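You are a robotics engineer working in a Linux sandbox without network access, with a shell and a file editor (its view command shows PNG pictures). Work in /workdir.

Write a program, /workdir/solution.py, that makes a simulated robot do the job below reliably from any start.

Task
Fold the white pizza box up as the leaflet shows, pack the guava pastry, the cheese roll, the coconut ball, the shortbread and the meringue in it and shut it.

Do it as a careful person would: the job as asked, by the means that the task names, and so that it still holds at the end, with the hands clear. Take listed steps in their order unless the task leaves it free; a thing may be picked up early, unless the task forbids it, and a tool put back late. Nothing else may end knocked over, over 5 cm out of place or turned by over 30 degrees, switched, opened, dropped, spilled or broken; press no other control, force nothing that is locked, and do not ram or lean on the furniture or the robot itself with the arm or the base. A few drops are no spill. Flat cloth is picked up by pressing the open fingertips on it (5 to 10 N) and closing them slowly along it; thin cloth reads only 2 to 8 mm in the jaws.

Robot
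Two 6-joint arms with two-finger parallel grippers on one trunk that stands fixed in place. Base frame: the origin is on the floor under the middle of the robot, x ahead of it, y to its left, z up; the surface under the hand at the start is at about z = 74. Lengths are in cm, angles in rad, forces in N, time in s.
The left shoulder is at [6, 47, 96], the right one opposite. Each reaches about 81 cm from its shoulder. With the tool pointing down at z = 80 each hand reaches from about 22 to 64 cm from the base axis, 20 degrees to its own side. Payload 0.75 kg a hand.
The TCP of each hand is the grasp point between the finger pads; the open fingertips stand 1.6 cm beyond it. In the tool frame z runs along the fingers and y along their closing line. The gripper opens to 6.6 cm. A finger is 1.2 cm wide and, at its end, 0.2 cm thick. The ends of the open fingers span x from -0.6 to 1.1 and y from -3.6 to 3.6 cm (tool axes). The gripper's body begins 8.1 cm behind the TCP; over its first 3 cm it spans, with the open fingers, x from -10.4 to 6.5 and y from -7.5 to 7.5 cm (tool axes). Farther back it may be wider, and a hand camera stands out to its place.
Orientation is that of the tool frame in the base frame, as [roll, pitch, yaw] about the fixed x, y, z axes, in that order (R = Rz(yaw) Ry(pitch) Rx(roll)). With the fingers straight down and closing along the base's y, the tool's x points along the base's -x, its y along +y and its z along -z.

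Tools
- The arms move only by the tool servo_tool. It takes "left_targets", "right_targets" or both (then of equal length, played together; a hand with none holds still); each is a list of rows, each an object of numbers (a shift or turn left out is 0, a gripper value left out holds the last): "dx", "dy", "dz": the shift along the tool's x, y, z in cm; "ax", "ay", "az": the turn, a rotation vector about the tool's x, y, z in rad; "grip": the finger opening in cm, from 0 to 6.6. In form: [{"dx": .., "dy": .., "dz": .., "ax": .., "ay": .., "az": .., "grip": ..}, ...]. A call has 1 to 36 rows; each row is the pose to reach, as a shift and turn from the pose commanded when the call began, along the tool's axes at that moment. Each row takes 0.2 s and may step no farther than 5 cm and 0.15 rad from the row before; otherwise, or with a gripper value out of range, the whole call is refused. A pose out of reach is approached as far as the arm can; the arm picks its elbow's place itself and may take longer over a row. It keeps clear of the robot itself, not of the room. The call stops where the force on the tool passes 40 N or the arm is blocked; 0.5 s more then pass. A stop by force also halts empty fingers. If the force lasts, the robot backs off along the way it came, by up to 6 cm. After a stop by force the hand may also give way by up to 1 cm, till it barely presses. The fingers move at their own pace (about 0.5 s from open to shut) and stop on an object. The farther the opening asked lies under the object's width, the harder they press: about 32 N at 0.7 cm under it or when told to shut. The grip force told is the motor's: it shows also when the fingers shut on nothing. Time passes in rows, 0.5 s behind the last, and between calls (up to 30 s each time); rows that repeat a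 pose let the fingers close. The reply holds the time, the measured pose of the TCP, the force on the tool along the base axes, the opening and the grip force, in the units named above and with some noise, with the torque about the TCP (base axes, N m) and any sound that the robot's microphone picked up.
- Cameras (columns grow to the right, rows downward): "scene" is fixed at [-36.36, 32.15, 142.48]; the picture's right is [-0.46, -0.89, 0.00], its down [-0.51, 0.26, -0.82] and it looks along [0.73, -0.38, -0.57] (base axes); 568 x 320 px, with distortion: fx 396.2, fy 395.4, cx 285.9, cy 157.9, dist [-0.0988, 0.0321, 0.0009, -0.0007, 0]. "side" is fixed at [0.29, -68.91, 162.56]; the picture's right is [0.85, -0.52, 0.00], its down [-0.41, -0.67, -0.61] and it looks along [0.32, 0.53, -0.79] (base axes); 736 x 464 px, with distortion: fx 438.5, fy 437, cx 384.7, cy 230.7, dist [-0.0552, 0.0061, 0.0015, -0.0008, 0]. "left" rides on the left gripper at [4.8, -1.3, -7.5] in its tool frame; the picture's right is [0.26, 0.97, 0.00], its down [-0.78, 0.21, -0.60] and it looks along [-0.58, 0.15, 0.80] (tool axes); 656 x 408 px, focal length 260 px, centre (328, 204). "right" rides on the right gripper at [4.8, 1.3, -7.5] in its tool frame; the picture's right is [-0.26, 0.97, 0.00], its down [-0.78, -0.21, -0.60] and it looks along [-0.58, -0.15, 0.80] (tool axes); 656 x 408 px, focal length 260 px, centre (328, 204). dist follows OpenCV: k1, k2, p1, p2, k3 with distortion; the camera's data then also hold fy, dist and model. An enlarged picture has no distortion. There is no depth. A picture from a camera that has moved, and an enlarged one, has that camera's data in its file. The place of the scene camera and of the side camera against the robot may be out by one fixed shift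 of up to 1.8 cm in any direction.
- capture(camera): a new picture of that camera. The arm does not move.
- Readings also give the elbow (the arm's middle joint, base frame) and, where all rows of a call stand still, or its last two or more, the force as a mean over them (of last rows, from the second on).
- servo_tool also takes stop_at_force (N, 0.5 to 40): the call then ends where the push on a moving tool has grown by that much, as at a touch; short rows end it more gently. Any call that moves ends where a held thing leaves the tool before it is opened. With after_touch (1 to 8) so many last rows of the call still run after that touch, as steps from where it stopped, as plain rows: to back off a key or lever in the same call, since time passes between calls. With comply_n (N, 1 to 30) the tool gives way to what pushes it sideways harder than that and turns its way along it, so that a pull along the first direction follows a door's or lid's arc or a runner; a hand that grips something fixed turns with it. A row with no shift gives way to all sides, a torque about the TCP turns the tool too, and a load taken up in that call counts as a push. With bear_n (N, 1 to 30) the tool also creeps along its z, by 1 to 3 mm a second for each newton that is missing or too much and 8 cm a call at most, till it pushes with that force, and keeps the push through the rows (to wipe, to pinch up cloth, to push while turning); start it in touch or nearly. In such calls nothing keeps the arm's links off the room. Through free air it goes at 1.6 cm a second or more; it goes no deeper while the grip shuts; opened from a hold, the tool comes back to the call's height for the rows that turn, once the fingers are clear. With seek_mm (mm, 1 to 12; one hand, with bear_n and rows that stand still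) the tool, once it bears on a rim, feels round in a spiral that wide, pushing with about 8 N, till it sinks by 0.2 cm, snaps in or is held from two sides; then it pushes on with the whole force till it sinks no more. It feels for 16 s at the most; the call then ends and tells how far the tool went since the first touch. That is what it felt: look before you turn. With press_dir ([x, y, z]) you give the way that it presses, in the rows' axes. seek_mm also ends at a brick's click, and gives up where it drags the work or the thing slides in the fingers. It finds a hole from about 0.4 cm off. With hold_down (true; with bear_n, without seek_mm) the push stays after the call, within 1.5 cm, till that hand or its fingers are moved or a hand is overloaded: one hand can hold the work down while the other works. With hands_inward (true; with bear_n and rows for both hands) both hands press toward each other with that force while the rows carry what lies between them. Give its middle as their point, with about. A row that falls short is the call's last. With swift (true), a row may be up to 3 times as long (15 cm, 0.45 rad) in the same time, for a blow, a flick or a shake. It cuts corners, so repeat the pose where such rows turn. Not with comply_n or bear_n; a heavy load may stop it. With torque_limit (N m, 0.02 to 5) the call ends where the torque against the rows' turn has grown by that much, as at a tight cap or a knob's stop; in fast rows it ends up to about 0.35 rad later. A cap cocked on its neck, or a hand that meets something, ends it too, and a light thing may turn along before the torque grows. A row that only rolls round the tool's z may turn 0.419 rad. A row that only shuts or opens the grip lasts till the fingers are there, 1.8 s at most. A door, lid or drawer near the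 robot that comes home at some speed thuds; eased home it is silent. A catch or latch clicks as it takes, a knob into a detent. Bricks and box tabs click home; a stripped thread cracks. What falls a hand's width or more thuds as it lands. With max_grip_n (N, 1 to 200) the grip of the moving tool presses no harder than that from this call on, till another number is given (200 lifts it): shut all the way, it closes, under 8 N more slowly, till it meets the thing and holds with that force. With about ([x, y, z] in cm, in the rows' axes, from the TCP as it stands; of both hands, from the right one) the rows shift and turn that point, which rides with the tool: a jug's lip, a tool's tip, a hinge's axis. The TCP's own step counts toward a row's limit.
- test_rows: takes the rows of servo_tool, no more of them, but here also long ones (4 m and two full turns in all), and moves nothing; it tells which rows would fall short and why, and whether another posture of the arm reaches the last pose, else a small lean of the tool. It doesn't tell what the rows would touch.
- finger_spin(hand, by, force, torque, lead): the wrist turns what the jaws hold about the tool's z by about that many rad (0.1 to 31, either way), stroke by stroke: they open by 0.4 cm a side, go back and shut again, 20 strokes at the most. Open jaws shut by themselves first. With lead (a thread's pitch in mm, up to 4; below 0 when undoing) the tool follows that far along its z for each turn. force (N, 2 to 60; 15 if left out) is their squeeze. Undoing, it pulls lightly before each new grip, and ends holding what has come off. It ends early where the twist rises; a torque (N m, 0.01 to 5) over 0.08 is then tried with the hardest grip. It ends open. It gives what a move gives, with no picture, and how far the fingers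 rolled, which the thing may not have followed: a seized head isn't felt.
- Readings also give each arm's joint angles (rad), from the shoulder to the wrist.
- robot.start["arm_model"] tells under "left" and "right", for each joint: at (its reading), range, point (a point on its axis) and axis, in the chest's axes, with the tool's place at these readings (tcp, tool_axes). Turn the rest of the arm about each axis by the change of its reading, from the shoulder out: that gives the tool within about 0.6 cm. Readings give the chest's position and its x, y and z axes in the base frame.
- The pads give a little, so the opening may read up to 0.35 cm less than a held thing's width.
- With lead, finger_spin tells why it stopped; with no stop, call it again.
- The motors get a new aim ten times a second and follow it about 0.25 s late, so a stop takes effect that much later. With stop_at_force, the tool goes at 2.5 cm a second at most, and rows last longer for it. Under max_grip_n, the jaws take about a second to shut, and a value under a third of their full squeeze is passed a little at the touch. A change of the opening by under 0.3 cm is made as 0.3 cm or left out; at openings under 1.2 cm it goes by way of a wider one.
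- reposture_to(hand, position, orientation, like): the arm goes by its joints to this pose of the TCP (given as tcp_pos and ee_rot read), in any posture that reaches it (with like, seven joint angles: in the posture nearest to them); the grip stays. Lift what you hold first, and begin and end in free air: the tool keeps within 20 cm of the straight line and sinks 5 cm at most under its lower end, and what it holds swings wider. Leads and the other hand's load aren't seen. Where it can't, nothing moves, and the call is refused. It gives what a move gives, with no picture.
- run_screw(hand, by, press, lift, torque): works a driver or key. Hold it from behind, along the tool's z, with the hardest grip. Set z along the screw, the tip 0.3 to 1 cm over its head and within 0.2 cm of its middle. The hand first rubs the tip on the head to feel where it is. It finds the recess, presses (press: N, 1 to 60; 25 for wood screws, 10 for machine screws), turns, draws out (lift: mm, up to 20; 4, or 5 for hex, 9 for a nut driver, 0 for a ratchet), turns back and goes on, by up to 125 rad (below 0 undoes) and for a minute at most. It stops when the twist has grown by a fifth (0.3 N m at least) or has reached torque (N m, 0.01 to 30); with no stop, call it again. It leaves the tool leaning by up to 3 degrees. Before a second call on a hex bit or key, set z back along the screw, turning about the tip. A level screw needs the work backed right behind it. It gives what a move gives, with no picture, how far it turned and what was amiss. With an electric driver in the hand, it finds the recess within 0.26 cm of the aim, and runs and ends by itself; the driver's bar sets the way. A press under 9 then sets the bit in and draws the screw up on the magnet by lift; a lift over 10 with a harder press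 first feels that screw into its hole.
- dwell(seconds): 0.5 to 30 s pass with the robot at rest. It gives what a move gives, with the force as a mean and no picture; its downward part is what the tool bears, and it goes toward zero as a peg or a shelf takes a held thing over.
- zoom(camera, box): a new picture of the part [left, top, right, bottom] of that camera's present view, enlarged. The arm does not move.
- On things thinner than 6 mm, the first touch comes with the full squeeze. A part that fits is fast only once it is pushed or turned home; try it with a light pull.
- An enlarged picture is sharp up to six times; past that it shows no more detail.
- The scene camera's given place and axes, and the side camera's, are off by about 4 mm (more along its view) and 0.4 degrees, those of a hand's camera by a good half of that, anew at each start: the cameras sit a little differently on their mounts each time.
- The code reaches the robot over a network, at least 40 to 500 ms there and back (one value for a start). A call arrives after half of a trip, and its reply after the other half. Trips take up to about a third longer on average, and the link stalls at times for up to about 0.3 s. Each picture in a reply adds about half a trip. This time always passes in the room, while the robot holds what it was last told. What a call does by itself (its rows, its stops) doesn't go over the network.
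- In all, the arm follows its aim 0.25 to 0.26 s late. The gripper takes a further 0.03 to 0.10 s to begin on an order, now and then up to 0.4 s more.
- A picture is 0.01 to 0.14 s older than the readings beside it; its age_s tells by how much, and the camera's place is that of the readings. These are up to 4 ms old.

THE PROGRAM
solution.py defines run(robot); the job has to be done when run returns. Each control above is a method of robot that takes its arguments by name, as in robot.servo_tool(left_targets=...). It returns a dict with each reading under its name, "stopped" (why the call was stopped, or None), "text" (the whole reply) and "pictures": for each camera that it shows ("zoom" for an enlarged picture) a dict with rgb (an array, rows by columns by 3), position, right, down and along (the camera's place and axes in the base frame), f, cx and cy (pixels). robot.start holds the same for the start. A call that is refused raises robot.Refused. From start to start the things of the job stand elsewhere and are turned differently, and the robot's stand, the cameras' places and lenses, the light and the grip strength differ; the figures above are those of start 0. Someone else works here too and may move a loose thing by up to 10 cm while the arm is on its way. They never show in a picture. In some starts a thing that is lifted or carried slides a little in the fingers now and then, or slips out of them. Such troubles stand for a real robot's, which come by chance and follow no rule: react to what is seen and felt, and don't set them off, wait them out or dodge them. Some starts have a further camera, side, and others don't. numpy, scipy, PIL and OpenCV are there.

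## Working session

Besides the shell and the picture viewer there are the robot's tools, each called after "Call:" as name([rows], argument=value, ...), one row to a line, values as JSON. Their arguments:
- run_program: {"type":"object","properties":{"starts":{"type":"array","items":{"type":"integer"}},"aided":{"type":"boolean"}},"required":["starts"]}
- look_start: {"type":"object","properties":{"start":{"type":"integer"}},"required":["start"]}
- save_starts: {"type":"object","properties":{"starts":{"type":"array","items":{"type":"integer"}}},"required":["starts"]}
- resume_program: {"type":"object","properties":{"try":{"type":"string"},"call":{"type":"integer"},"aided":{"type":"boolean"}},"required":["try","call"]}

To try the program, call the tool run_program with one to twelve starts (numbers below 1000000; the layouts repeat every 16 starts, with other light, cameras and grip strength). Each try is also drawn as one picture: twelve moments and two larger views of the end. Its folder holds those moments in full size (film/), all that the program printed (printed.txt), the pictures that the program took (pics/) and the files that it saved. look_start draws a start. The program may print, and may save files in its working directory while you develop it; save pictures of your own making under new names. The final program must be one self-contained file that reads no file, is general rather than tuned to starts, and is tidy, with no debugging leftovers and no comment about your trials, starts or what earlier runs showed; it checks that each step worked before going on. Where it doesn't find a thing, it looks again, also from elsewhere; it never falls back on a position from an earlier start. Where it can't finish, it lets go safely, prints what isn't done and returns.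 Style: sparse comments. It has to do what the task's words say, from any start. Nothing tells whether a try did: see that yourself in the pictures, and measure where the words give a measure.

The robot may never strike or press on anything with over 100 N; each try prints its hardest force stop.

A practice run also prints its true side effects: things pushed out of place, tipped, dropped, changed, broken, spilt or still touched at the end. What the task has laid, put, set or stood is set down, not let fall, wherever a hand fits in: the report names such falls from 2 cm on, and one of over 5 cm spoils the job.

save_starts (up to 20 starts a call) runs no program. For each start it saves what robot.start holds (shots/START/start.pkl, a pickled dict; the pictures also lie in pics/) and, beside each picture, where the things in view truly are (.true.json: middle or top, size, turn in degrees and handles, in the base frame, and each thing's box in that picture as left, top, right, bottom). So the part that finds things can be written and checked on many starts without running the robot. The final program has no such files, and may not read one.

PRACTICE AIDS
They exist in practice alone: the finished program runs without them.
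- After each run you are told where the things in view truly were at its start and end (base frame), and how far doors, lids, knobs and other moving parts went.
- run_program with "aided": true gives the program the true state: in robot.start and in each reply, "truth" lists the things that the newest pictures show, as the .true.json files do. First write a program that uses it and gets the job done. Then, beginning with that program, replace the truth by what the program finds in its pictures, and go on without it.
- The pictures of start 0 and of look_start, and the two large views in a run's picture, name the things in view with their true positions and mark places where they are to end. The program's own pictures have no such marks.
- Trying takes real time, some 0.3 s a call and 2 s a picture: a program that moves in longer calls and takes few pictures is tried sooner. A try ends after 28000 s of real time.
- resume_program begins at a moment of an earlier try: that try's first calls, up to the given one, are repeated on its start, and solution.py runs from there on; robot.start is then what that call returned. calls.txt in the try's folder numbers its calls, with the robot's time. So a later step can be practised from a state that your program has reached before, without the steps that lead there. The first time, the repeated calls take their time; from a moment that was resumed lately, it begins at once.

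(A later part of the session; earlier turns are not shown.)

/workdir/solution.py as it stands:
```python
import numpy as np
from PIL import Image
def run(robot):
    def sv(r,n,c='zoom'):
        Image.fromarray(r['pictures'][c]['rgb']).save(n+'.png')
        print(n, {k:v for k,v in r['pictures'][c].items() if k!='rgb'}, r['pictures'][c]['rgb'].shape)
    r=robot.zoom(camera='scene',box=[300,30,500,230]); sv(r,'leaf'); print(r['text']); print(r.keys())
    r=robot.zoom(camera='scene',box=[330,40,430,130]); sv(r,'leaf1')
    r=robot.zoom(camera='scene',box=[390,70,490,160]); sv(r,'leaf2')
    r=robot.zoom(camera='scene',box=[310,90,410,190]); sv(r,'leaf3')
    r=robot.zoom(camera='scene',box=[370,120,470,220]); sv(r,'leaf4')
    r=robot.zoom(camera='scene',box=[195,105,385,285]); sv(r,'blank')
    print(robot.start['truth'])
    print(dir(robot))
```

Call:
run_program(starts=[2], aided=true)

```text
start 2: the program ran to its end; ended at 1 s after 6 calls; force stops 0; side effects: none; picture: runs/002_start2/film.png
truly, at the start (base frame, cm): white pizza box middle [33.9, -20.3, 74.1], turned -173.0 degrees; guava pastry middle [49.7, 5.0, 75.4], turned 72.0 degrees; white pizza box inside top [33.9, -20.4, 74.3], turned -173.0 degrees; cheese roll middle [52.1, 13.1, 75.5], turned 72.0 degrees; coconut ball middle [41.6, 8.4, 75.8], turned 67.0 degrees; shortbread middle [42.0, 17.3, 75.3], turned 67.0 degrees; meringue middle [33.6, 11.7, 75.9], turned 69.0 degrees; white pizza box front wall middle [32.5, -8.3, 74.1], turned to -0.0 degrees (shut 90.0, open 0.0); white pizza box wall top middle [32.2, -5.6, 74.1], turned to -0.0 degrees (shut 90.0, open 0.0); baking sheet middle [43.2, 12.2, 74.4], turned 67.0 degrees; white pizza box inner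 wall middle [31.9, -2.9, 74.1], turned to 0.0 degrees (shut 90.0, open 0.0); white pizza box right side middle [20.4, -21.8, 74.1], turned to 0.0 degrees (shut 90.0, open 0.0); white pizza box right front ear middle [19.0, -9.7, 74.1], turned to -0.0 degrees (shut 90.0, open 0.0); white pizza box left side middle [47.4, -18.7, 74.1], turned to 0.0 degrees (shut 90.0, open 0.0); white pizza box left front ear middle [46.0, -6.6, 74.1], turned to -0.0 degrees (shut 90.0, open 0.0); white pizza box back wall middle [35.3, -32.3, 74.1], turned to -0.0 degrees (shut 90.0, open 0.0)
truly, at the end (base frame, cm): white pizza box middle [33.9, -20.3, 74.1], turned -173.0 degrees; guava pastry middle [49.7, 5.0, 75.4], turned 72.0 degrees; white pizza box inside top [33.9, -20.4, 74.3], turned -173.0 degrees; cheese roll middle [52.1, 13.1, 75.5], turned 72.0 degrees; coconut ball middle [41.6, 8.4, 75.8], turned 67.0 degrees; shortbread middle [42.0, 17.3, 75.3], turned 67.0 degrees; meringue middle [33.6, 11.7, 75.9], turned 69.0 degrees; white pizza box front wall middle [32.5, -8.3, 74.1], turned to -0.0 degrees (shut 90.0, open 0.0); white pizza box wall top middle [32.2, -5.6, 74.1], turned to -0.0 degrees (shut 90.0, open 0.0); baking sheet middle [43.2, 12.2, 74.4], turned 67.0 degrees; white pizza box inner wall middle [31.9, -2.9, 74.1], turned to 0.0 degrees (shut 90.0, open 0.0); white pizza box right side middle [20.4, -21.8, 74.1], turned to 0.0 degrees (shut 90.0, open 0.0); white pizza box right front ear middle [19.0, -9.7, 74.1], turned to -0.0 degrees (shut 90.0, open 0.0); white pizza box left side middle [47.4, -18.7, 74.1], turned to 0.0 degrees (shut 90.0, open 0.0); white pizza box left front ear middle [46.0, -6.6, 74.1], turned to -0.0 degrees (shut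 90.0, open 0.0); white pizza box back wall middle [35.3, -32.3, 74.1], turned to -0.0 degrees (shut 90.0, open 0.0)
truly, parts that move: white pizza box front wall turns from 90 (shut) to 0 (open) degrees: -0 at the start, -0 to -0 on the way, -0 at the end; white pizza box wall top turns from 90 (shut) to 0 (open) degrees: -0 at the start, -0 to -0 on the way, -0 at the end; white pizza box inner wall turns from 90 (shut) to 0 (open) degrees: 0 at the start, 0 to 0 on the way, 0 at the end; white pizza box right side turns from 90 (shut) to 0 (open) degrees: 0 at the start, 0 to 0 on the way, 0 at the end; white pizza box right front ear turns from 90 (shut) to 0 (open) degrees: -0 at the start, -0 to -0 on the way, -0 at the end; white pizza box left side turns from 90 (shut) to 0 (open) degrees: 0 at the start, 0 to 0 on the way, 0 at the end; white pizza box left front ear turns from 90 (shut) to 0 (open) degrees: -0 at the start, -0 to -0 on the way, -0 at the end; white pizza box back wall turns from 90 (shut) to 0 (open) degrees: -0 at the start, -0 to -0 on the way, -0 at the end
 [3.8, 3.8, 2.9], 'yaw': 67.0, 'tilt': 0, 'foot_top_z': [74.4, 77.3]}, {'name': 'shortbread', 'centre': [42.0, 17.3, 75.3], 'size': [5.2, 5.2, 1.8], 'yaw': 67.0, 'tilt': 0, 'foot_top_z': [74.4, 76.2]}, {'name': 'meringue', 'centre': [33.6, 11.7, 75.9], 'size': [4.2, 4.2, 3.0], 'yaw': 69.0, 'tilt': 0, 'foot_top_z': [74.4, 77.4]}, {'name': 'white pizza box front wall', 'centre': [32.5, -8.3, 74.1], 'moves': 'turns', 'axis': [0.99, 0.11, 0.0], 'pivot': [32.8, -10.7, 74.1], 'now': -0.0, 'shut_open': [90.0, 0.0]}, {'name': 'white pizza box wall top', 'centre': [32.2, -5.6, 74.1], 'moves': 'turns', 'axis': [0.99, 0.11, 0.0], 'pivot': [32.2, -5.9, 74.1], 'now': -0.0, 'shut_open': [90.0, 0.0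]}, {'name': 'baking sheet', 'centre': [43.2, 12.2, 74.4], 'size': [18.0, 28.0, 0.9], 'yaw': 67.0, 'tilt': 0, 'foot_top_z': [74.0, 74.9]}, {'name': 'white pizza box inner wall', 'centre': [31.9, -2.9, 74.1], 'handles': [[31.7, -1.3, 74.1]], 'moves': 'turns', 'axis': [0.99, 0.11, 0.0], 'pivot': [32.2, -5.2, 74.1], 'now': 0.0, 'shut_open': [90.0, 0.0]}, {'name': 'white pizza box right side', 'centre': [20.4, -21.8, 74.1], 'moves': 'turns', 'axis': [-0.11, 0.99, 0.0], 'pivot': [22.8, -21.6, 74.1], 'now': 0.0, 'shut_open': [90.0, 0.0]}, {'name': 'white pizza box right front ear', 'centre': [19.0, -9.7, 74.1], 'handles': [[19.2, -7.4, 74.1]], 'moves': 'turns', 'axis': [0.99, 0.11, 0.0], 'pivot': [19.3, -12.6, 74.1], 'now': -0.0, 'shut_open': [90.0, 0.0]}, {'name': 'white pizza box left side', 'centre': [47.4, -18.7, 74.1], 'moves': 'turns', 'axis': [0.11, -0.99, 0.0], 'pivot': [45.0, -19.0, 74.1], 'now': 0.0, 'shut_open': [90.0, 0.0]}, {'name': 'white pizza box left front ear', 'centre': [46.0, -6.6, 74.1], 'handles': [[44.7, -4.4, 74.1]], 'moves': 'turns', 'axis': [0.99, 0.11, 0.0], 'pivot': [46.4, -9.4, 74.1], 'now': -0.0, 'shut_open': [90.0, 0.0]}, {'name': 'white pizza box back wall', 'centre': [35.3, -32.3, 74.1], 'moves': 'turns', 'axis': [-0.99, -0.11, 0.0], 'pivot': [35.0, -29.9, 74.1], 'now': -0.0, 'shut_open': [90.0, 0.0]}]
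['Refused', '__class__', '__delattr__', '__dict__', '__dir__', '__doc__', '__eq__', '__firstlineno__', '__format__', '__ge__', '__getattr__', '__getattribute__', '__getstate__', '__gt__', '__hash__', '__init__', '__init_subclass__', '__le__', '__lt__', '__module__', '__ne__', '__new__', '__reduce__', '__reduce_ex__', '__repr__', '__setattr__', '__sizeof__', '__static_attributes__', '__str__', '__subclasshook__', '__weakref__', '_answer', '_n', 'start']
```

```bash
cd /workdir; ls -R runs/002_start2; head -c 4000 runs/002_start2/printed.txt; cat runs/002_start2/calls.txt
```

```text
runs/002_start2:
blank.png
calls.txt
film
film.png
leaf.png
leaf1.png
leaf2.png
leaf3.png
leaf4.png
pics
printed.txt
solution.py

runs/002_start2/film:
00_0s.png
01_0s.png
02_0s.png
03_0s.png
04_0s.png
05_0s.png
06_1s.png
07_1s.png
08_1s.png
09_1s.png
10_1s.png
11_1s.png

runs/002_start2/pics:
000_left.json
000_left.png
000_right.json
000_right.png
000_scene.json
000_scene.png
000_side.json
000_side.png
001_zoom.json
001_zoom.png
002_zoom.json
002_zoom.png
003_zoom.json
003_zoom.png
004_zoom.json
004_zoom.png
005_zoom.json
005_zoom.png
006_zoom.json
006_zoom.png
leaf {'position': array([ 11.44, -92.61, 136.6 ]), 'right': array([ 0.93  , -0.3675,  0.    ]), 'down': array([-0.2288, -0.5791, -0.7825]), 'along': array([ 0.2876,  0.7277, -0.6226]), 'f': 542.5, 'cx': 101.9, 'cy': 204.8, 'age_s': 0.111} (319, 568, 3)
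1.53 times; it has an f, cx and cy of its own
dict_keys(['stopped', 'text', '1.53 times; it has an f, cx and cy of its own', 'truth', 'pictures'])
leaf1 {'position': array([ 11.44, -92.61, 136.6 ]), 'right': array([ 0.93  , -0.3675,  0.    ]), 'down': array([-0.2288, -0.5791, -0.7825]), 'along': array([ 0.2876,  0.7277, -0.6226]), 'f': 1215.4, 'cx': -44.8, 'cy': 414.8, 'age_s': 0.132} (319, 568, 3)
leaf2 {'position': array([ 11.44, -92.61, 136.6 ]), 'right': array([ 0.93  , -0.3675,  0.    ]), 'down': array([-0.2288, -0.5791, -0.7825]), 'along': array([ 0.2876,  0.7277, -0.6226]), 'f': 1211.9, 'cx': -256.3, 'cy': 311.8, 'age_s': 0.119} (319, 568, 3)
leaf3 {'position': array([ 11.44, -92.61, 136.6 ]), 'right': array([ 0.93  , -0.3675,  0.    ]), 'down': array([-0.2288, -0.5791, -0.7825]), 'along': array([ 0.2876,  0.7277, -0.6226]), 'f': 1116.1, 'cx': 48.2, 'cy': 217.0, 'age_s': 0.127} (319, 568, 3)
leaf4 {'position': array([ 11.44, -92.61, 136.6 ]), 'right': array([ 0.93  , -0.3675,  0.    ]), 'down': array([-0.2288, -0.5791, -0.7825]), 'along': array([ 0.2876,  0.7277, -0.6226]), 'f': 1101.1, 'cx': -140.4, 'cy': 121.1, 'age_s': 0.115} (319, 568, 3)
blank {'position': array([ 11.44, -92.61, 136.6 ]), 'right': array([ 0.93  , -0.3675,  0.    ]), 'down': array([-0.2288, -0.5791, -0.7825]), 'along': array([ 0.2876,  0.7277, -0.6226]), 'f': 619.3, 'cx': 276.4, 'cy': 93.2, 'age_s': 0.135} (319, 568, 3)
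[{'name': 'white pizza box', 'centre': [33.9, -20.3, 74.1], 'size': [22.3, 19.3, 0.3], 'yaw': -173.0, 'tilt': 0, 'foot_top_z': [74.0, 74.3]}, {'name': 'guava pastry', 'centre': [49.7, 5.0, 75.4], 'size': [4.8, 4.8, 2.1], 'yaw': 72.0, 'tilt': 0, 'foot_top_z': [74.4, 76.5]}, {'name': 'white pizza box inside', 'top': [33.9, -20.4, 74.3], 'size': [19.6, 15.6], 'yaw': -173.0}, {'name': 'cheese roll', 'centre': [52.1, 13.1, 75.5], 'size': [2.9, 6.7, 2.2], 'yaw': 72.0, 'tilt': 0, 'foot_top_z': [74.4, 76.6]}, {'name': 'coconut ball', 'centre': [41.6, 8.4, 75.8], 'size': [3.8, 3.8, 2.9], 'yaw': 67.0, 'tilt': 0, 'foot_top_z': [74.4, 77.3]}, {'name': 'shortbread', 'centre': [42.0, 17.3, 75.3], 'size': [5.2, 5.2, 1.8], 'yaw': 67.0, 'tilt': 0, 'foot_top_z': [74.4, 76.2]}, {'name': 'meringue', 'centre': [33.6, 11.7, 75.9], 'size': [4.2, 4.2, 3.0], 'yaw': 69.0, 'tilt': 0, 'foot_top_z': [74.4, 77.4]}, {'name': 'white pizza box front wall', 'centre': [32.5, -8.3, 74.1], 'moves': 'turns', 'axis': [0.99, 0.11, 0.0], 'pivot': [32.8, -10.7, 74.1], 'now': -0.0, 'shut_open': [90.0, 0.0]}, {'name': 'white pizza box wall top', 'centre': [32.2, -5.6, 74.1], 'moves': 'turns', 'axis': [0.99, 0.11, 0.0], 'pivot': [32.2, -5.9, 74.1], 'now': -0.0, 'shut_open': [90.0, 0.0]}, {'name': 'baking sheet', 'centre': [43.2, 12.2, 74.4], 'size': [18.0, 28.0, 0.9], 'yaw': 67.0, 'tilt': 0, 'foot_top_z': [74.0, 74.9]}, {'name': 'white pizza box inner wall', 'centre': [31.9, -2.9, 74.1], 'handles': [[31.7, -1.3, 74.1]], 'moves': 'turns', 'axis': [0.99, 0.11, 0.0], 'pivot': [32.2, -5.2, 74.1], 'now': 0.0, 'shut_open': [90.0, 0.0]}, {'name': 'white pizza box right side', 'centre': [20.4, -21.8, 74.1], 'moves': 'turns', 'axis': [-0.11, 0.99, 0.0], 'pivot': [22.8, -21.6, 74.1], 'now': 0.0, 'shut_open': [90.0, 0.0]}, {'name':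 'white pizza box right front ear', 'centre': [19.0, -9.7, 74.1], 'handles': [[19.2, -7.4, 74.1]], 'moves': 'turns', 'axis': [0.99, 0.11, 0.0], 'pivot': [19.3, -12.6, 74.1], 'now': -0.0, 'shut_open': [90.0, 0.0]}, {'name': 'white pizza box left side', 'centre': [47.4, -18.7, 74.1], 'moves': 'turns', 'axis': [0.11, -0.99, 0.0], 'pivot': [45.0, -19.0, 74.1], 'now': 0.0, 'shut_open': [90.0, 0.0]}, {'name': 'white pizza box left front ear', 'centre': [46.0, -6.6, 74.1], 'handles': [[44.7, -4.4, 74.1]], 'moves': 'turns1 0.1 s zoom
2 0.3 s zoom
3 0.5 s zoom
4 0.8 s zoom
5 1.2 s zoom
6 1.4 s zoom
```

```bash
cd /workdir/runs/002_start2; python3 - <<'E'
from PIL import Image
W=Image.new('RGB',(568*2*3//2,319*3*3//2))
for i,n in enumerate(['leaf','leaf1','leaf2','leaf3','leaf4','blank']):
    W.paste(Image.open(n+'.png').resize((852,478),Image.LANCZOS),((i%2)*852,(i//2)*478))
W.save('/workdir/v.png')
E
```

```text
(no output)
```

View /workdir/v.png

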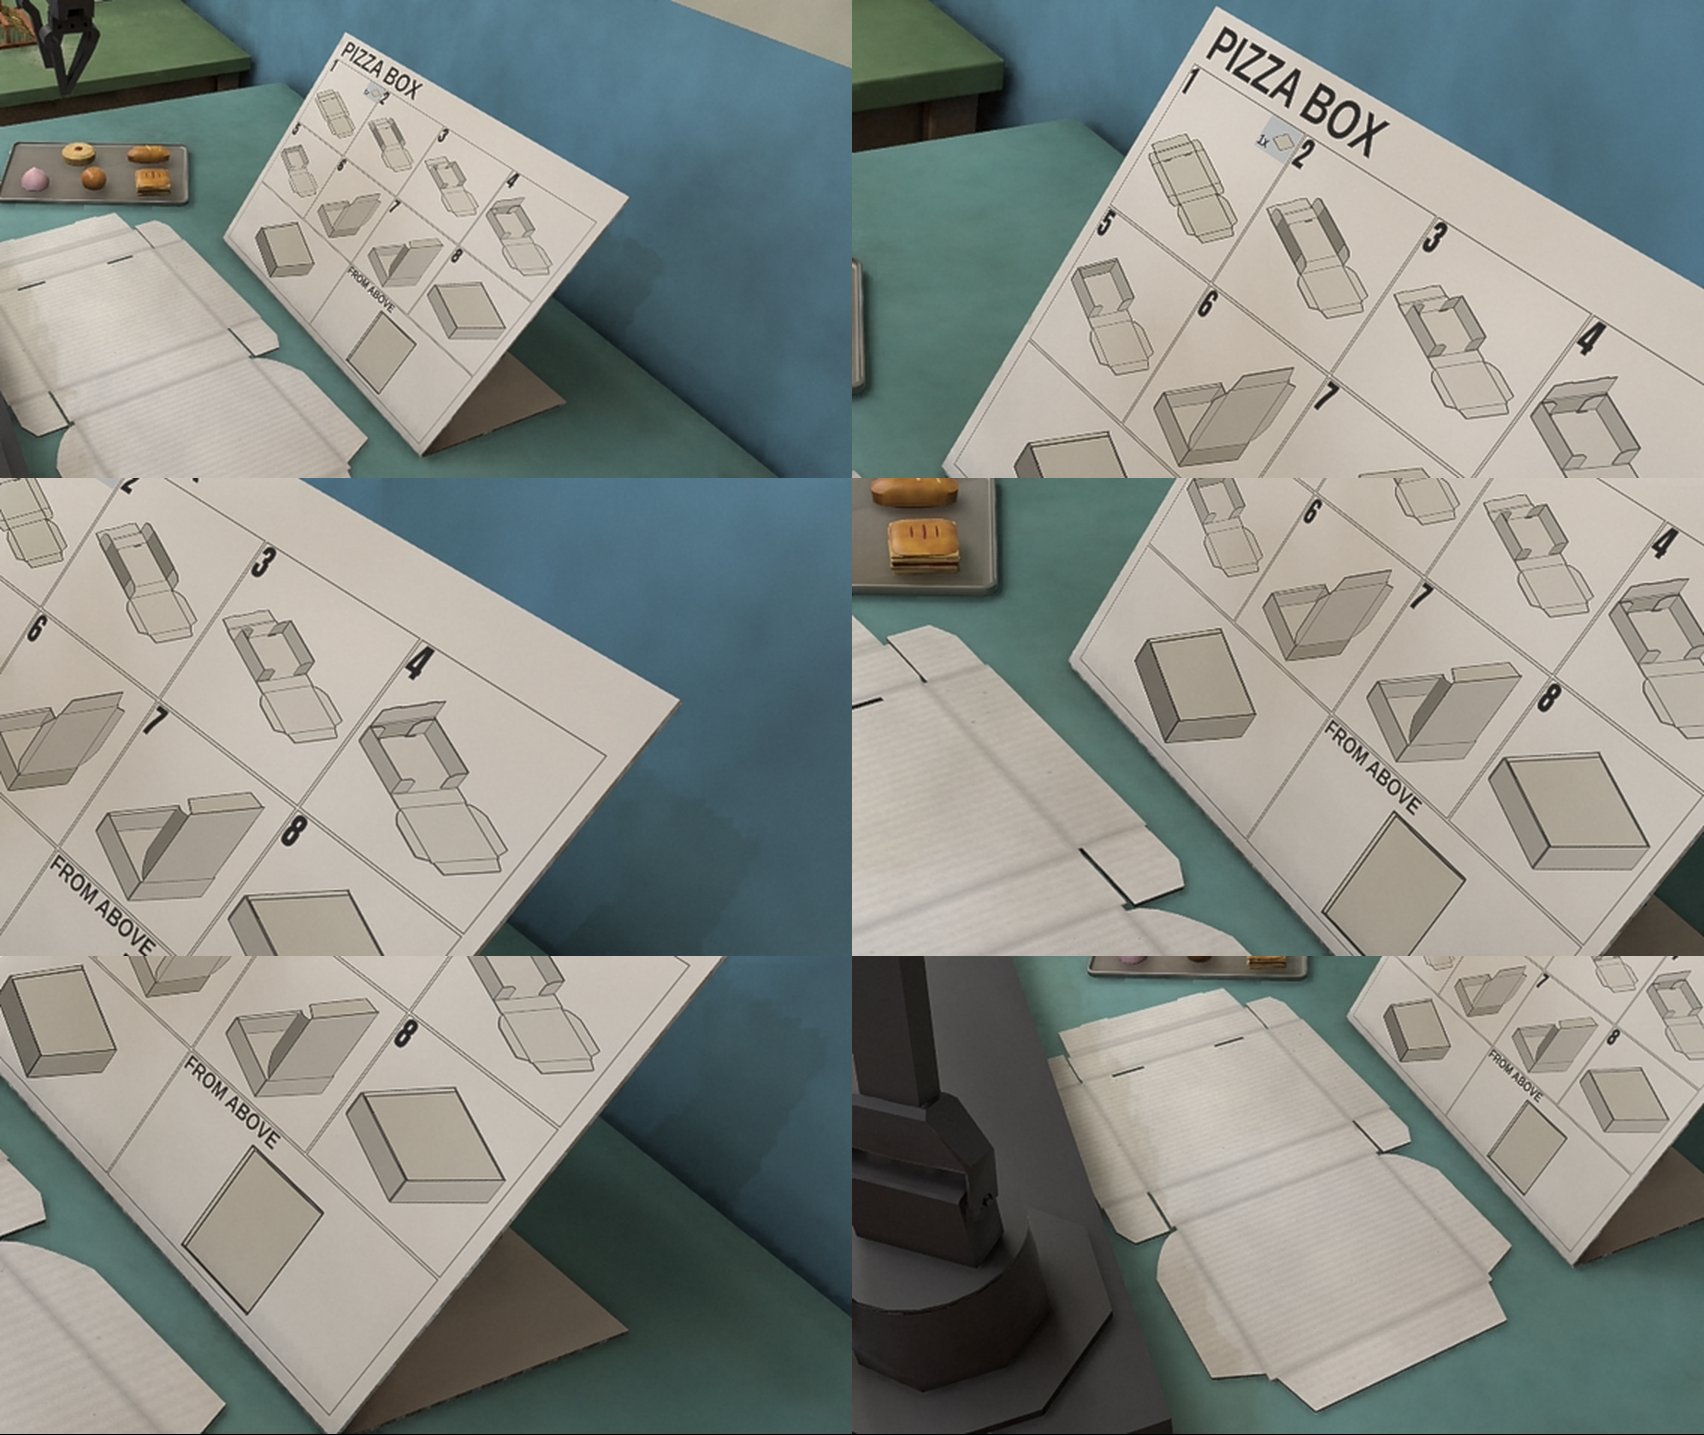

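View /workdir/runs/002_start2/film.png

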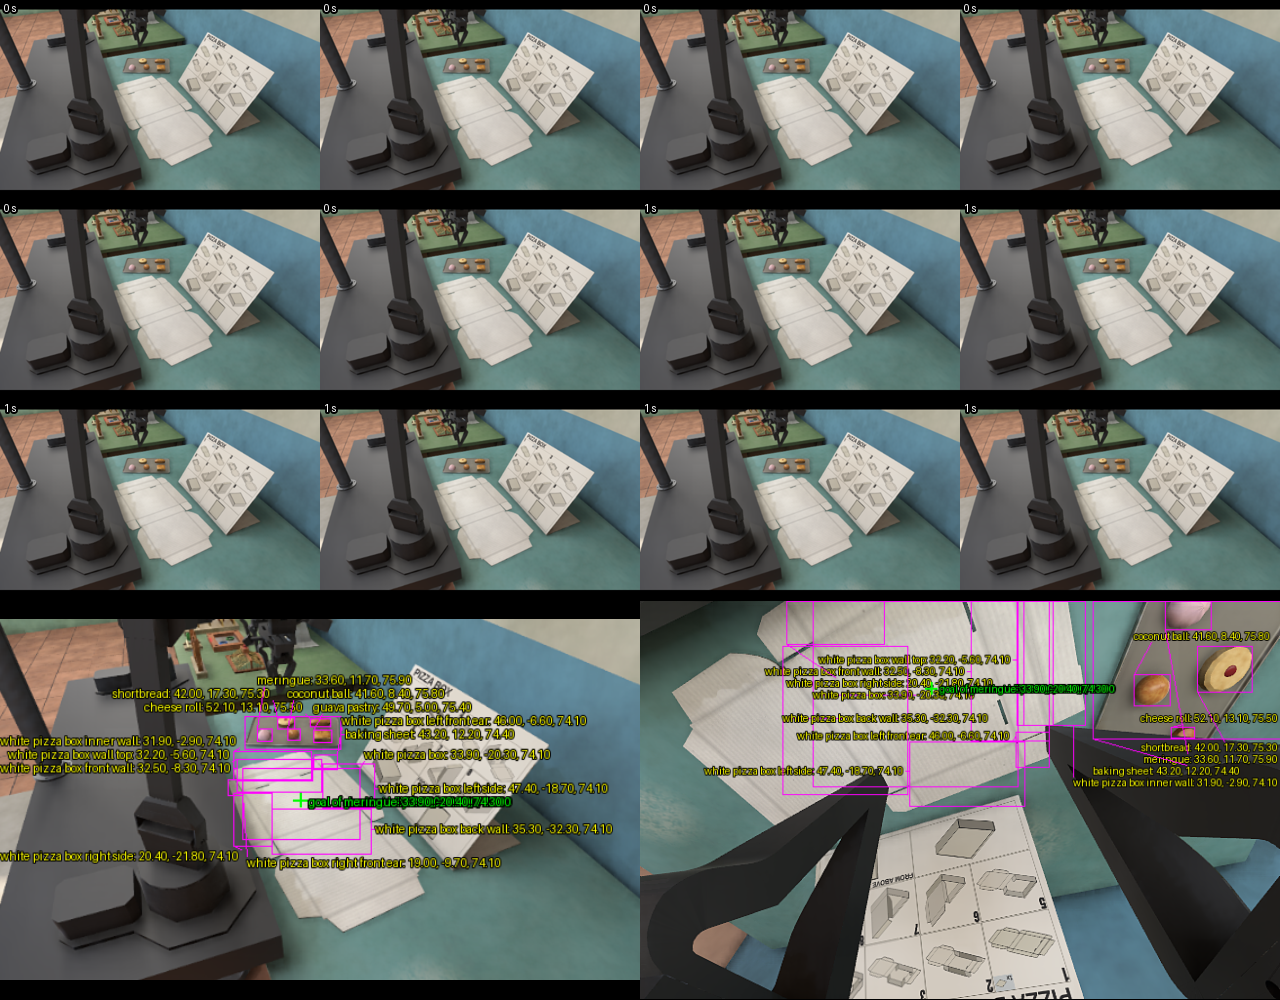

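```bash
cd /workdir; python3 -c "
import numpy,scipy,cv2,PIL;print(numpy.__version__,scipy.__version__,cv2.__version__,PIL.__version__)
import pkgutil;print(sorted(m.name for m in pkgutil.iter_modules() if 'site' in str(m.module_finder)))"
python3 - <<'E'
import json,glob
names={}
for f in glob.glob('/workdir/shots/*/pics/*.true.json'):
    for t in json.load(open(f))['things']: names[t['name']]=names.get(t['name'],0)+1
print(names)
E
mkdir -p dev; cat > dev/base0.py <<'E'
import time, json, pickle
import numpy as np
from PIL import Image
from scipy.spatial.transform import Rotation as Rot

def Rz(a): return Rot.from_rotvec([0,0,a]).as_matrix()
def Rv(v): return Rot.from_rotvec(v).as_matrix()
DOWN=np.diag([-1.,1,-1])
class Rig:
    def __init__(s,robot):
        s.r=robot; s.last=robot.start
        s.cmd={h:s.meas(h) for h in('left','right')}
        s.grip={h:s.last[h+'_opening'] for h in('left','right')}
    def meas(s,h):
        return np.array(s.last[h+'_tcp_pos'],float),Rot.from_euler('xyz',s.last[h+'_ee_rot']).as_matrix()
    def go(s,h,p,R=None,grip=None,v=3.0,w=0.12,hold=1,**kw):
        p0,R0=s.cmd[h]; p=np.array(p,float); R=R0 if R is None else R
        d=R0.T@(p-p0); a=Rot.from_matrix(R0.T@R).as_rotvec()
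        n=max(1,int(np.ceil(max(np.linalg.norm(d)/v,np.linalg.norm(a)/w))))
        if n+hold>36:
            s.go(h,(p0+p)/2,R0@Rv(a/2),grip,v,w,0,**kw); return s.go(h,p,R,grip,v,w,hold,**kw)
        if grip is not None: s.grip[h]=grip
        rows=[dict(zip(('dx','dy','dz','ax','ay','az'),map(float,np.r_[d,a]*min(1,(i+1)/n))),grip=s.grip[h]) for i in range(n+hold)]
        s.last=s.r.servo_tool(**{h+'_targets':rows},**kw)
        s.cmd[h]=(p,R)
        if s.last['stopped']: s.cmd[h]=s.meas(h)
        pm,Rm=s.meas(h)
        print(h,'cmd',p.round(2),'err',(pm-p).round(2),np.degrees(Rot.from_matrix(Rm@R.T).as_rotvec()).round(1),'F',s.last[h+'_wrist_force'],s.last['stopped'])
        return s.last
E
cat dev/base0.py > solution.py; cat >> solution.py <<'E'
def run(robot):
    g=Rig(robot)
    t0=time.time()
    r=g.go('right',[34,-20,100],DOWN@Rv([0,0.5,0]))
    print(r['text']); print(r.keys(), time.time()-t0)
    r=robot.capture(camera='right'); print(r['text'],r.keys(), time.time()-t0)
    r=g.go('right',[36,-25,105],DOWN@Rv([0,0.6,0]))
    r=robot.capture(camera='right')
    r=robot.capture(camera='scene')
    r=robot.capture(camera='side')
    print(robot.test_rows(right_targets=[dict(dx=20,dz=20)]))
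    print(robot.dwell(seconds=1)['text'])
E
```

```text
2.3.5 1.16.1 4.12.0 12.3.0
['OpenGL', 'PIL', 'absl', 'etils', 'fsspec', 'glfw', 'importlib_resources', 'mujoco', 'numpy', 'scipy', 'typing_extensions', 'zipp']
{'white pizza box': 64, 'guava pastry': 64, 'white pizza box inside': 64, 'cheese roll': 64, 'coconut ball': 64, 'shortbread': 64, 'meringue': 64, 'white pizza box front wall': 64, 'white pizza box left front ear': 60, 'white pizza box wall top': 64, 'white pizza box left side': 52, 'white pizza box inner wall': 60, 'baking sheet': 44, 'white pizza box back wall': 64, 'white pizza box right front ear': 48, 'white pizza box left back ear': 20, 'white pizza box right side': 56, 'white pizza box right back ear': 28, 'leaflet': 4, 'white pizza box lid': 4, 'cage roof': 8}
```

Call:
run_program(starts=[6], aided=true)

```text
start 6: the program ran to its end; ended at 9 s after 8 calls; force stops 0; side effects: none; picture: runs/003_start6/film.png
truly, at the start (base frame, cm): white pizza box middle [39.6, -26.8, 74.1], turned -178.0 degrees; guava pastry middle [58.7, 1.4, 75.4], turned 97.0 degrees; white pizza box inside top [39.6, -27.0, 74.3], turned -178.0 degrees; cheese roll middle [57.5, 9.8, 75.5], turned 97.0 degrees; coconut ball middle [50.1, 1.1, 75.8], turned 92.0 degrees; shortbread middle [46.7, 9.3, 75.3], turned 92.0 degrees; meringue middle [41.4, 0.7, 75.9], turned 94.0 degrees; white pizza box back wall middle [40.1, -38.9, 74.1], turned to -0.0 degrees (shut 90.0, open 0.0); white pizza box left side middle [53.2, -26.2, 74.1], turned to 0.0 degrees (shut 90.0, open 0.0); white pizza box left back ear middle [53.7, -38.2, 74.1], turned to 0.0 degrees (shut 90.0, open 0.0); white pizza box right side middle [26.1, -27.4,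 74.1], turned to 0.0 degrees (shut 90.0, open 0.0); white pizza box right back ear middle [26.6, -39.4, 74.1], turned to 0.0 degrees (shut 90.0, open 0.0); white pizza box front wall middle [39.1, -14.7, 74.1], turned to -0.0 degrees (shut 90.0, open 0.0); white pizza box lid middle [40.6, -50.4, 74.1], turned to 0.0 degrees (shut 90.0, open 0.0); white pizza box wall top middle [39.0, -12.0, 74.1], turned to -0.0 degrees (shut 90.0, open 0.0); white pizza box left front ear middle [52.7, -14.0, 74.1], turned to -0.0 degrees (shut 90.0, open 0.0)
truly, at the end (base frame, cm): white pizza box middle [39.6, -26.8, 74.1], turned -178.0 degrees; guava pastry middle [58.7, 1.4, 75.4], turned 97.0 degrees; white pizza box inside top [39.6, -27.0, 74.3], turned -178.0 degrees; cheese roll middle [57.5, 9.8, 75.5], turned 97.0 degrees; coconut ball middle [50.1, 1.1, 75.8], turned 92.0 degrees; shortbread middle [46.7, 9.3, 75.3], turned 92.0 degrees; meringue middle [41.4, 0.7, 75.9], turned 94.0 degrees; white pizza box right side middle [26.1, -27.4, 74.1], turned to 0.0 degrees (shut 90.0, open 0.0); white pizza box front wall middle [39.1, -14.7, 74.1], turned to -0.0 degrees (shut 90.0, open 0.0); white pizza box wall top middle [39.0, -12.0, 74.1], turned to -0.0 degrees (shut 90.0, open 0.0); white pizza box right front ear middle [25.6, -15.1, 74.1], turned to -0.0 degrees (shut 90.0, open 0.0); white pizza box back wall middle [40.1, -38.9, 74.1], turned to -0.0 degrees (shut 90.0, open 0.0); baking sheet middle [49.9, 5.3, 74.4], turned 92.0 degrees; white pizza box inner wall middle [38.9, -9.3, 74.1], turned to 0.0 degrees (shut 90.0, open 0.0); white pizza box right back ear middle [26.6, -39.4, 74.1], turned to 0.0 degrees (shut 90.0, open 0.0); white pizza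 box left side middle [53.2, -26.2, 74.1], turned to 0.0 degrees (shut 90.0, open 0.0)
truly, parts that move: white pizza box back wall turns from 90 (shut) to 0 (open) degrees: -0 at the start, -0 to -0 on the way, -0 at the end; white pizza box left side turns from 90 (shut) to 0 (open) degrees: 0 at the start, 0 to 0 on the way, 0 at the end; white pizza box left back ear turns from 90 (shut) to 0 (open) degrees: 0 at the start, 0 to 0 on the way, 0 at the end; white pizza box right side turns from 90 (shut) to 0 (open) degrees: 0 at the start, 0 to 0 on the way, 0 at the end; white pizza box right back ear turns from 90 (shut) to 0 (open) degrees: 0 at the start, 0 to 0 on the way, 0 at the end; white pizza box front wall turns from 90 (shut) to 0 (open) degrees: -0 at the start, -0 to -0 on the way, -0 at the end; white pizza box lid turns from 90 (shut) to 0 (open) degrees: 0 at the start, 0 to 0 on the way, 0 at the end; white pizza box wall top turns from 90 (shut) to 0 (open) degrees: -0 at the start, -0 to -0 on the way, -0 at the end
{'name': 'white pizza box right side', 'centre': [26.1, -27.4, 74.1], 'moves': 'turns', 'axis': [-0.04, 1.0, 0.0], 'pivot': [28.5, -27.3, 74.1], 'now': 0.0, 'shut_open': [90.0, 0.0]}, {'name': 'white pizza box front wall', 'centre': [39.1, -14.7, 74.1], 'moves': 'turns', 'axis': [1.0, 0.04, 0.0], 'pivot': [39.2, -17.1, 74.1], 'now': -0.0, 'shut_open': [90.0, 0.0]}, {'name': 'white pizza box wall top', 'centre': [39.0, -12.0, 74.1], 'moves': 'turns', 'axis': [1.0, 0.04, 0.0], 'pivot': [39.0, -12.3, 74.1], 'now': -0.0, 'shut_open': [90.0, 0.0]}, {'name': 'white pizza box right front ear', 'centre': [25.6, -15.1, 74.1], 'handles': [[25.9, -12.8, 74.1]], 'moves': 'turns', 'axis': [1.0, 0.04, 0.0], 'pivot': [25.6, -18.0, 74.1], 'now':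 -0.0, 'shut_open': [90.0, 0.0]}, {'name': 'white pizza box back wall', 'centre': [40.1, -38.9, 74.1], 'moves': 'turns', 'axis': [-1.0, -0.04, 0.0], 'pivot': [40.0, -36.4, 74.1], 'now': -0.0, 'shut_open': [90.0, 0.0]}, {'name': 'baking sheet', 'centre': [49.9, 5.3, 74.4], 'size': [18.0, 28.0, 0.9], 'yaw': 92.0, 'tilt': 0, 'foot_top_z': [74.0, 74.9]}, {'name': 'white pizza box inner wall', 'centre': [38.9, -9.3, 74.1], 'handles': [[38.8, -7.7, 74.1]], 'moves': 'turns', 'axis': [1.0, 0.04, 0.0], 'pivot': [39.0, -11.7, 74.1], 'now': 0.0, 'shut_open': [90.0, 0.0]}, {'name': 'white pizza box right back ear', 'centre': [26.6, -39.4, 74.1], 'handles': [[27.1, -41.4, 74.1]], 'moves': 'turns', 'axis': [-1.0, -0.04, 0.0], 'pivot': [26.4, -36.7, 74.1], 'now': 0.0, 'shut_open': [90.0, 0.0]}, {'name': 'white pizza box left side', 'centre': [53.2, -26.2, 74.1], 'moves': 'turns', 'axis': [0.04, -1.0, 0.0], 'pivot': [50.8, -26.3, 74.1], 'now': 0.0, 'shut_open': [90.0, 0.0]}], 'pictures': {}}
clock: 8.3
left_tcp_pos: [34.29, 8.62, 103.98]
left_ee_rot: [3.124, -0.016, 3.138]
left_wrist_force: [0.1, -0.5, -0.8]
left_mean force: [-0.07, -0.09, -0.44]
left_ft_torque: [0.0, -0.07, 0.04]
left_opening: 6.6
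left_grip_force: 0.0
left_joint angles: [0.934, 0.447, 0.0, 1.009, 0.003, 1.71, 0.93]
left_elbow: [16.91, 32.29, 120.5]
right_tcp_pos: [35.84, -25.03, 105.06]
right_ee_rot: [-3.129, -0.593, 3.133]
right_wrist_force: [-6.4, -2.7, -2.6]
right_mean force: [-7.18, -3.28, -2.51]
right_ft_torque: [-0.04, -0.08, -0.1]
right_opening: 6.6
right_grip_force: 0.0
right_joint angles: [0.496, 0.379, 0.0, 1.194, 0.304, 2.089, 0.579]
right_elbow: [20.6, -39.09, 121.68]
chest position: [-0.01, -0.0, 95.99]
chest axes: [[1.0, 0.0, 0.0], [0.0, 1.0, 0.0], [0.0, 0.0, 1.0]]
```

```bash
cd /workdir/runs/003_start6; cut -c1-400 printed.txt | head -70; ls pics; cat calls.txt; python3 -c "import mujoco;print(mujoco.__version__)"
```

```text
right cmd [ 34. -20. 100.] err [ 0.08 -0.35 -0.03] [-0.4 -0.2  0.2] F [-6.3, -4.9, -2.0] None
clock: 1.9
left_tcp_pos: [34.29, 8.62, 103.97]
left_ee_rot: [3.124, -0.016, 3.138]
left_wrist_force: [0.4, -0.4, -0.7]
left_ft_torque: [-0.02, -0.1, 0.01]
left_opening: 6.6
left_grip_force: 0.1
left_joint angles: [0.935, 0.447, 0.0, 1.009, 0.002, 1.71, 0.93]
left_elbow: [16.89, 32.19, 120.5]
right_tcp_pos: [34.08, -20.35, 99.97]
right_ee_rot: [-3.133, -0.496, 3.141]
right_wrist_force: [-6.3, -4.9, -2.0]
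right_ft_torque: [0.06, -0.12, 0.03]
right_opening: 6.6
right_grip_force: 0.1
right_joint angles: [0.62, 0.372, 0.0, 1.34, 0.284, 1.838, 0.635]
right_elbow: [19.39, -37.41, 121.81]
right joints allow a turn about the tool's z of: [2.269, -3.665]
chest position: [-0.01, -0.0, 95.99]
chest axes: [[1.0, 0.0, 0.0], [0.0, 1.0, 0.0], [0.0, 0.0, 1.0]]
dict_keys(['stopped', 'text', 'clock', 'left_tcp_pos', 'left_ee_rot', 'left_wrist_force', 'left_ft_torque', 'left_opening', 'left_grip_force', 'left_joint angles', 'left_elbow', 'right_tcp_pos', 'right_ee_rot', 'right_wrist_force', 'right_ft_torque', 'right_opening', 'right_grip_force', 'right_joint angles', 'right_elbow', "right joints allow a turn about the tool's z of", 'chest position', 'chest
taken dict_keys(['stopped', 'text', 'taken', 'truth', 'pictures']) 3.2762506008148193
right cmd [ 36. -25. 105.] err [-0.2  -0.05  0.04] [-0.6 -0.3 -0.2] F [-7.4, -4.3, -3.5] None
{'stopped': None, 'text': 'every row is in reach', 'every row is in reach': '', 'truth': [{'name': 'white pizza box', 'centre': [39.6, -26.8, 74.1], 'size': [22.3, 19.3, 0.3], 'yaw': -178.0, 'tilt': 0, 'foot_top_z': [74.0, 74.3]}, {'name': 'guava pastry', 'centre': [58.7, 1.4, 75.4], 'size': [4.8, 4.8, 2.1], 'yaw': 97.0, 'tilt': 0, 'foot_top_z': [74.4, 76.5]}, {'name': 'white pizza box inside', 't
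clock: 8.3
left_tcp_pos: [34.29, 8.62, 103.98]
left_ee_rot: [3.124, -0.016, 3.138]
left_wrist_force: [0.1, -0.5, -0.8]
left_mean force: [-0.07, -0.09, -0.44]
left_ft_torque: [0.0, -0.07, 0.04]
left_opening: 6.6
left_grip_force: 0.0
left_joint angles: [0.934, 0.447, 0.0, 1.009, 0.003, 1.71, 0.93]
left_elbow: [16.91, 32.29, 120.5]
right_tcp_pos: [35.84, -25.03, 105.06]
right_ee_rot: [-3.129, -0.593, 3.133]
right_wrist_force: [-6.4, -2.7, -2.6]
right_mean force: [-7.18, -3.28, -2.51]
right_ft_torque: [-0.04, -0.08, -0.1]
right_opening: 6.6
right_grip_force: 0.0
right_joint angles: [0.496, 0.379, 0.0, 1.194, 0.304, 2.089, 0.579]
right_elbow: [20.6, -39.09, 121.68]
chest position: [-0.01, -0.0, 95.99]
chest axes: [[1.0, 0.0, 0.0], [0.0, 1.0, 0.0], [0.0, 0.0, 1.0]]
000_left.json
000_left.png
000_right.json
000_right.png
000_scene.json
000_scene.png
000_side.json
000_side.png
002_right.json
002_right.png
004_right.json
004_right.png
005_scene.json
005_scene.png
006_side.json
006_side.png
1 1.9 s servo_tool
2 2.3 s capture
3 4.2 s servo_tool
4 4.6 s capture
5 5.2 s capture
6 5.8 s capture
7 6.4 s test_rows
8 8.3 s dwell
3.10.0
```

View /workdir/runs/003_start6/pics/004_right.png

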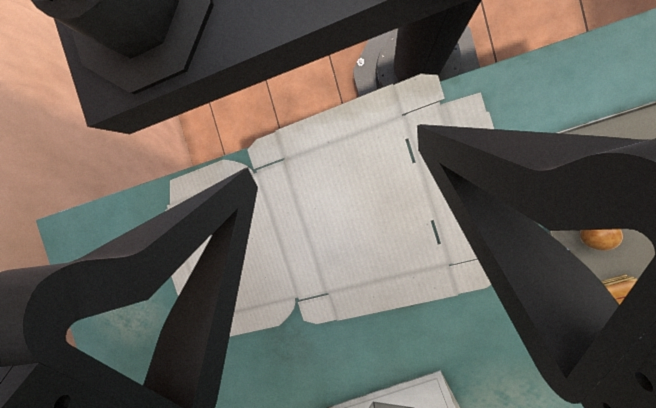

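View /workdir/runs/003_start6/pics/006_side.png

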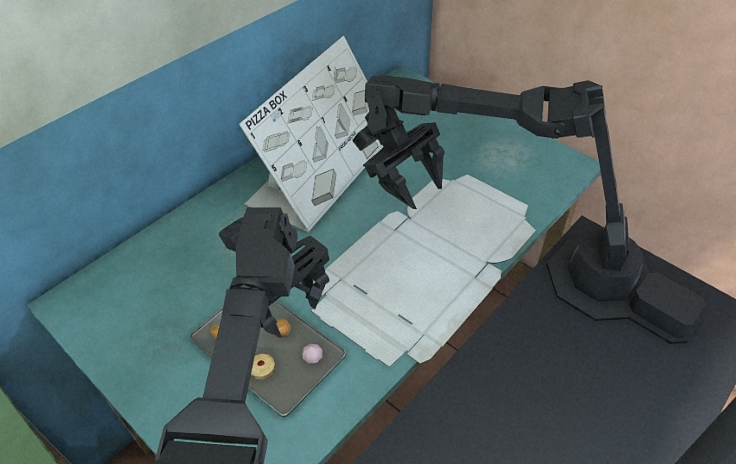

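```bash
cd /workdir; python3 - <<'E'
import pickle
from PIL import Image
W=Image.new('RGB',(490*4,310*4))
for s in range(16):
    d=pickle.load(open(f'shots/{s}/start.pkl','rb'))['pictures']
    im=Image.fromarray(d['side']['rgb']).resize((490,310),Image.LANCZOS)
    W.paste(im,((s%4)*490,(s//4)*310))
    print(s,[ (c,d[c]['position'].tolist(),d[c]['f'],d[c]['rgb'].shape[:2]) for c in('scene','side')],d['left']['f'],d['right']['f'],d['left']['rgb'].shape)
W.save('v.png')
E
```

```text
0 [('scene', [-36.36, 32.15, 142.48], 396.2, (320, 568)), ('side', [0.29, -68.91, 162.56], 438.5, (464, 736))] 259.7 259.7 (408, 656, 3)
1 [('scene', [52.52, -74.43, 152.6], 282.5, (320, 568)), ('side', [8.75, 68.39, 110.02], 607.5, (464, 736))] 259.7 259.7 (408, 656, 3)
2 [('scene', [11.44, -92.61, 136.6], 355.7, (320, 568)), ('side', [52.89, 55.37, 136.59], 522.4, (464, 736))] 259.7 259.7 (408, 656, 3)
3 [('scene', [8.43, -82.16, 157.96], 286.1, (320, 568)), ('side', [61.52, 55.3, 148.0], 485.0, (464, 736))] 259.7 259.7 (408, 656, 3)
4 [('scene', [5.4, -52.5, 164.32], 289.4, (320, 568)), ('side', [-27.64, -82.57, 224.55], 607.5, (464, 736))] 259.7 259.7 (408, 656, 3)
5 [('scene', [-55.46, 46.34, 153.12], 396.2, (320, 568)), ('side', [21.2, -84.74, 159.72], 429.9, (464, 736))] 259.7 259.7 (408, 656, 3)
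6 [('scene', [72.15, 27.92, 154.97], 319.8, (320, 568)), ('side', [-10.33, 38.79, 180.43], 607.5, (464, 736))] 259.7 259.7 (408, 656, 3)
7 [('scene', [-10.2, 40.84, 189.92], 396.2, (320, 568)), ('side', [72.52, -65.62, 162.47], 463.9, (464, 736))] 259.7 259.7 (408, 656, 3)
8 [('scene', [-9.03, -64.67, 145.7], 330.1, (320, 568)), ('side', [61.05, 66.11, 146.68], 543.1, (464, 736))] 259.7 259.7 (408, 656, 3)
9 [('scene', [-24.01, 18.38, 152.66], 396.2, (320, 568)), ('side', [12.68, -97.81, 152.57], 407.6, (464, 736))] 259.7 259.7 (408, 656, 3)
10 [('scene', [-16.03, 65.75, 169.42], 396.2, (320, 568)), ('side', [8.29, -59.33, 183.12], 467.1, (464, 736))] 259.7 259.7 (408, 656, 3)
11 [('scene', [30.51, -84.75, 156.49], 257.3, (320, 568)), ('side', [60.91, 49.54, 147.09], 520.3, (464, 736))] 259.7 259.7 (408, 656, 3)
12 [('scene', [-8.03, 66.54, 175.43], 298.0, (320, 568)), ('side', [-37.76, 107.38, 230.84], 607.5, (464, 736))] 259.7 259.7 (408, 656, 3)
13 [('scene', [-8.53, 27.39, 161.49], 362.8, (320, 568)), ('side', [57.53, 32.98, 161.39], 465.4, (464, 736))] 259.7 259.7 (408, 656, 3)
14 [('scene', [27.68, 24.97, 161.63], 309.7, (320, 568)), ('side', [70.36, -73.42, 161.64], 402.0, (464, 736))] 259.7 259.7 (408, 656, 3)
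15 [('scene', [21.68, -77.18, 155.92], 256.8, (320, 568)), ('side', [23.07, 39.11, 166.07], 442.0, (464, 736))] 259.7 259.7 (408, 656, 3)
```

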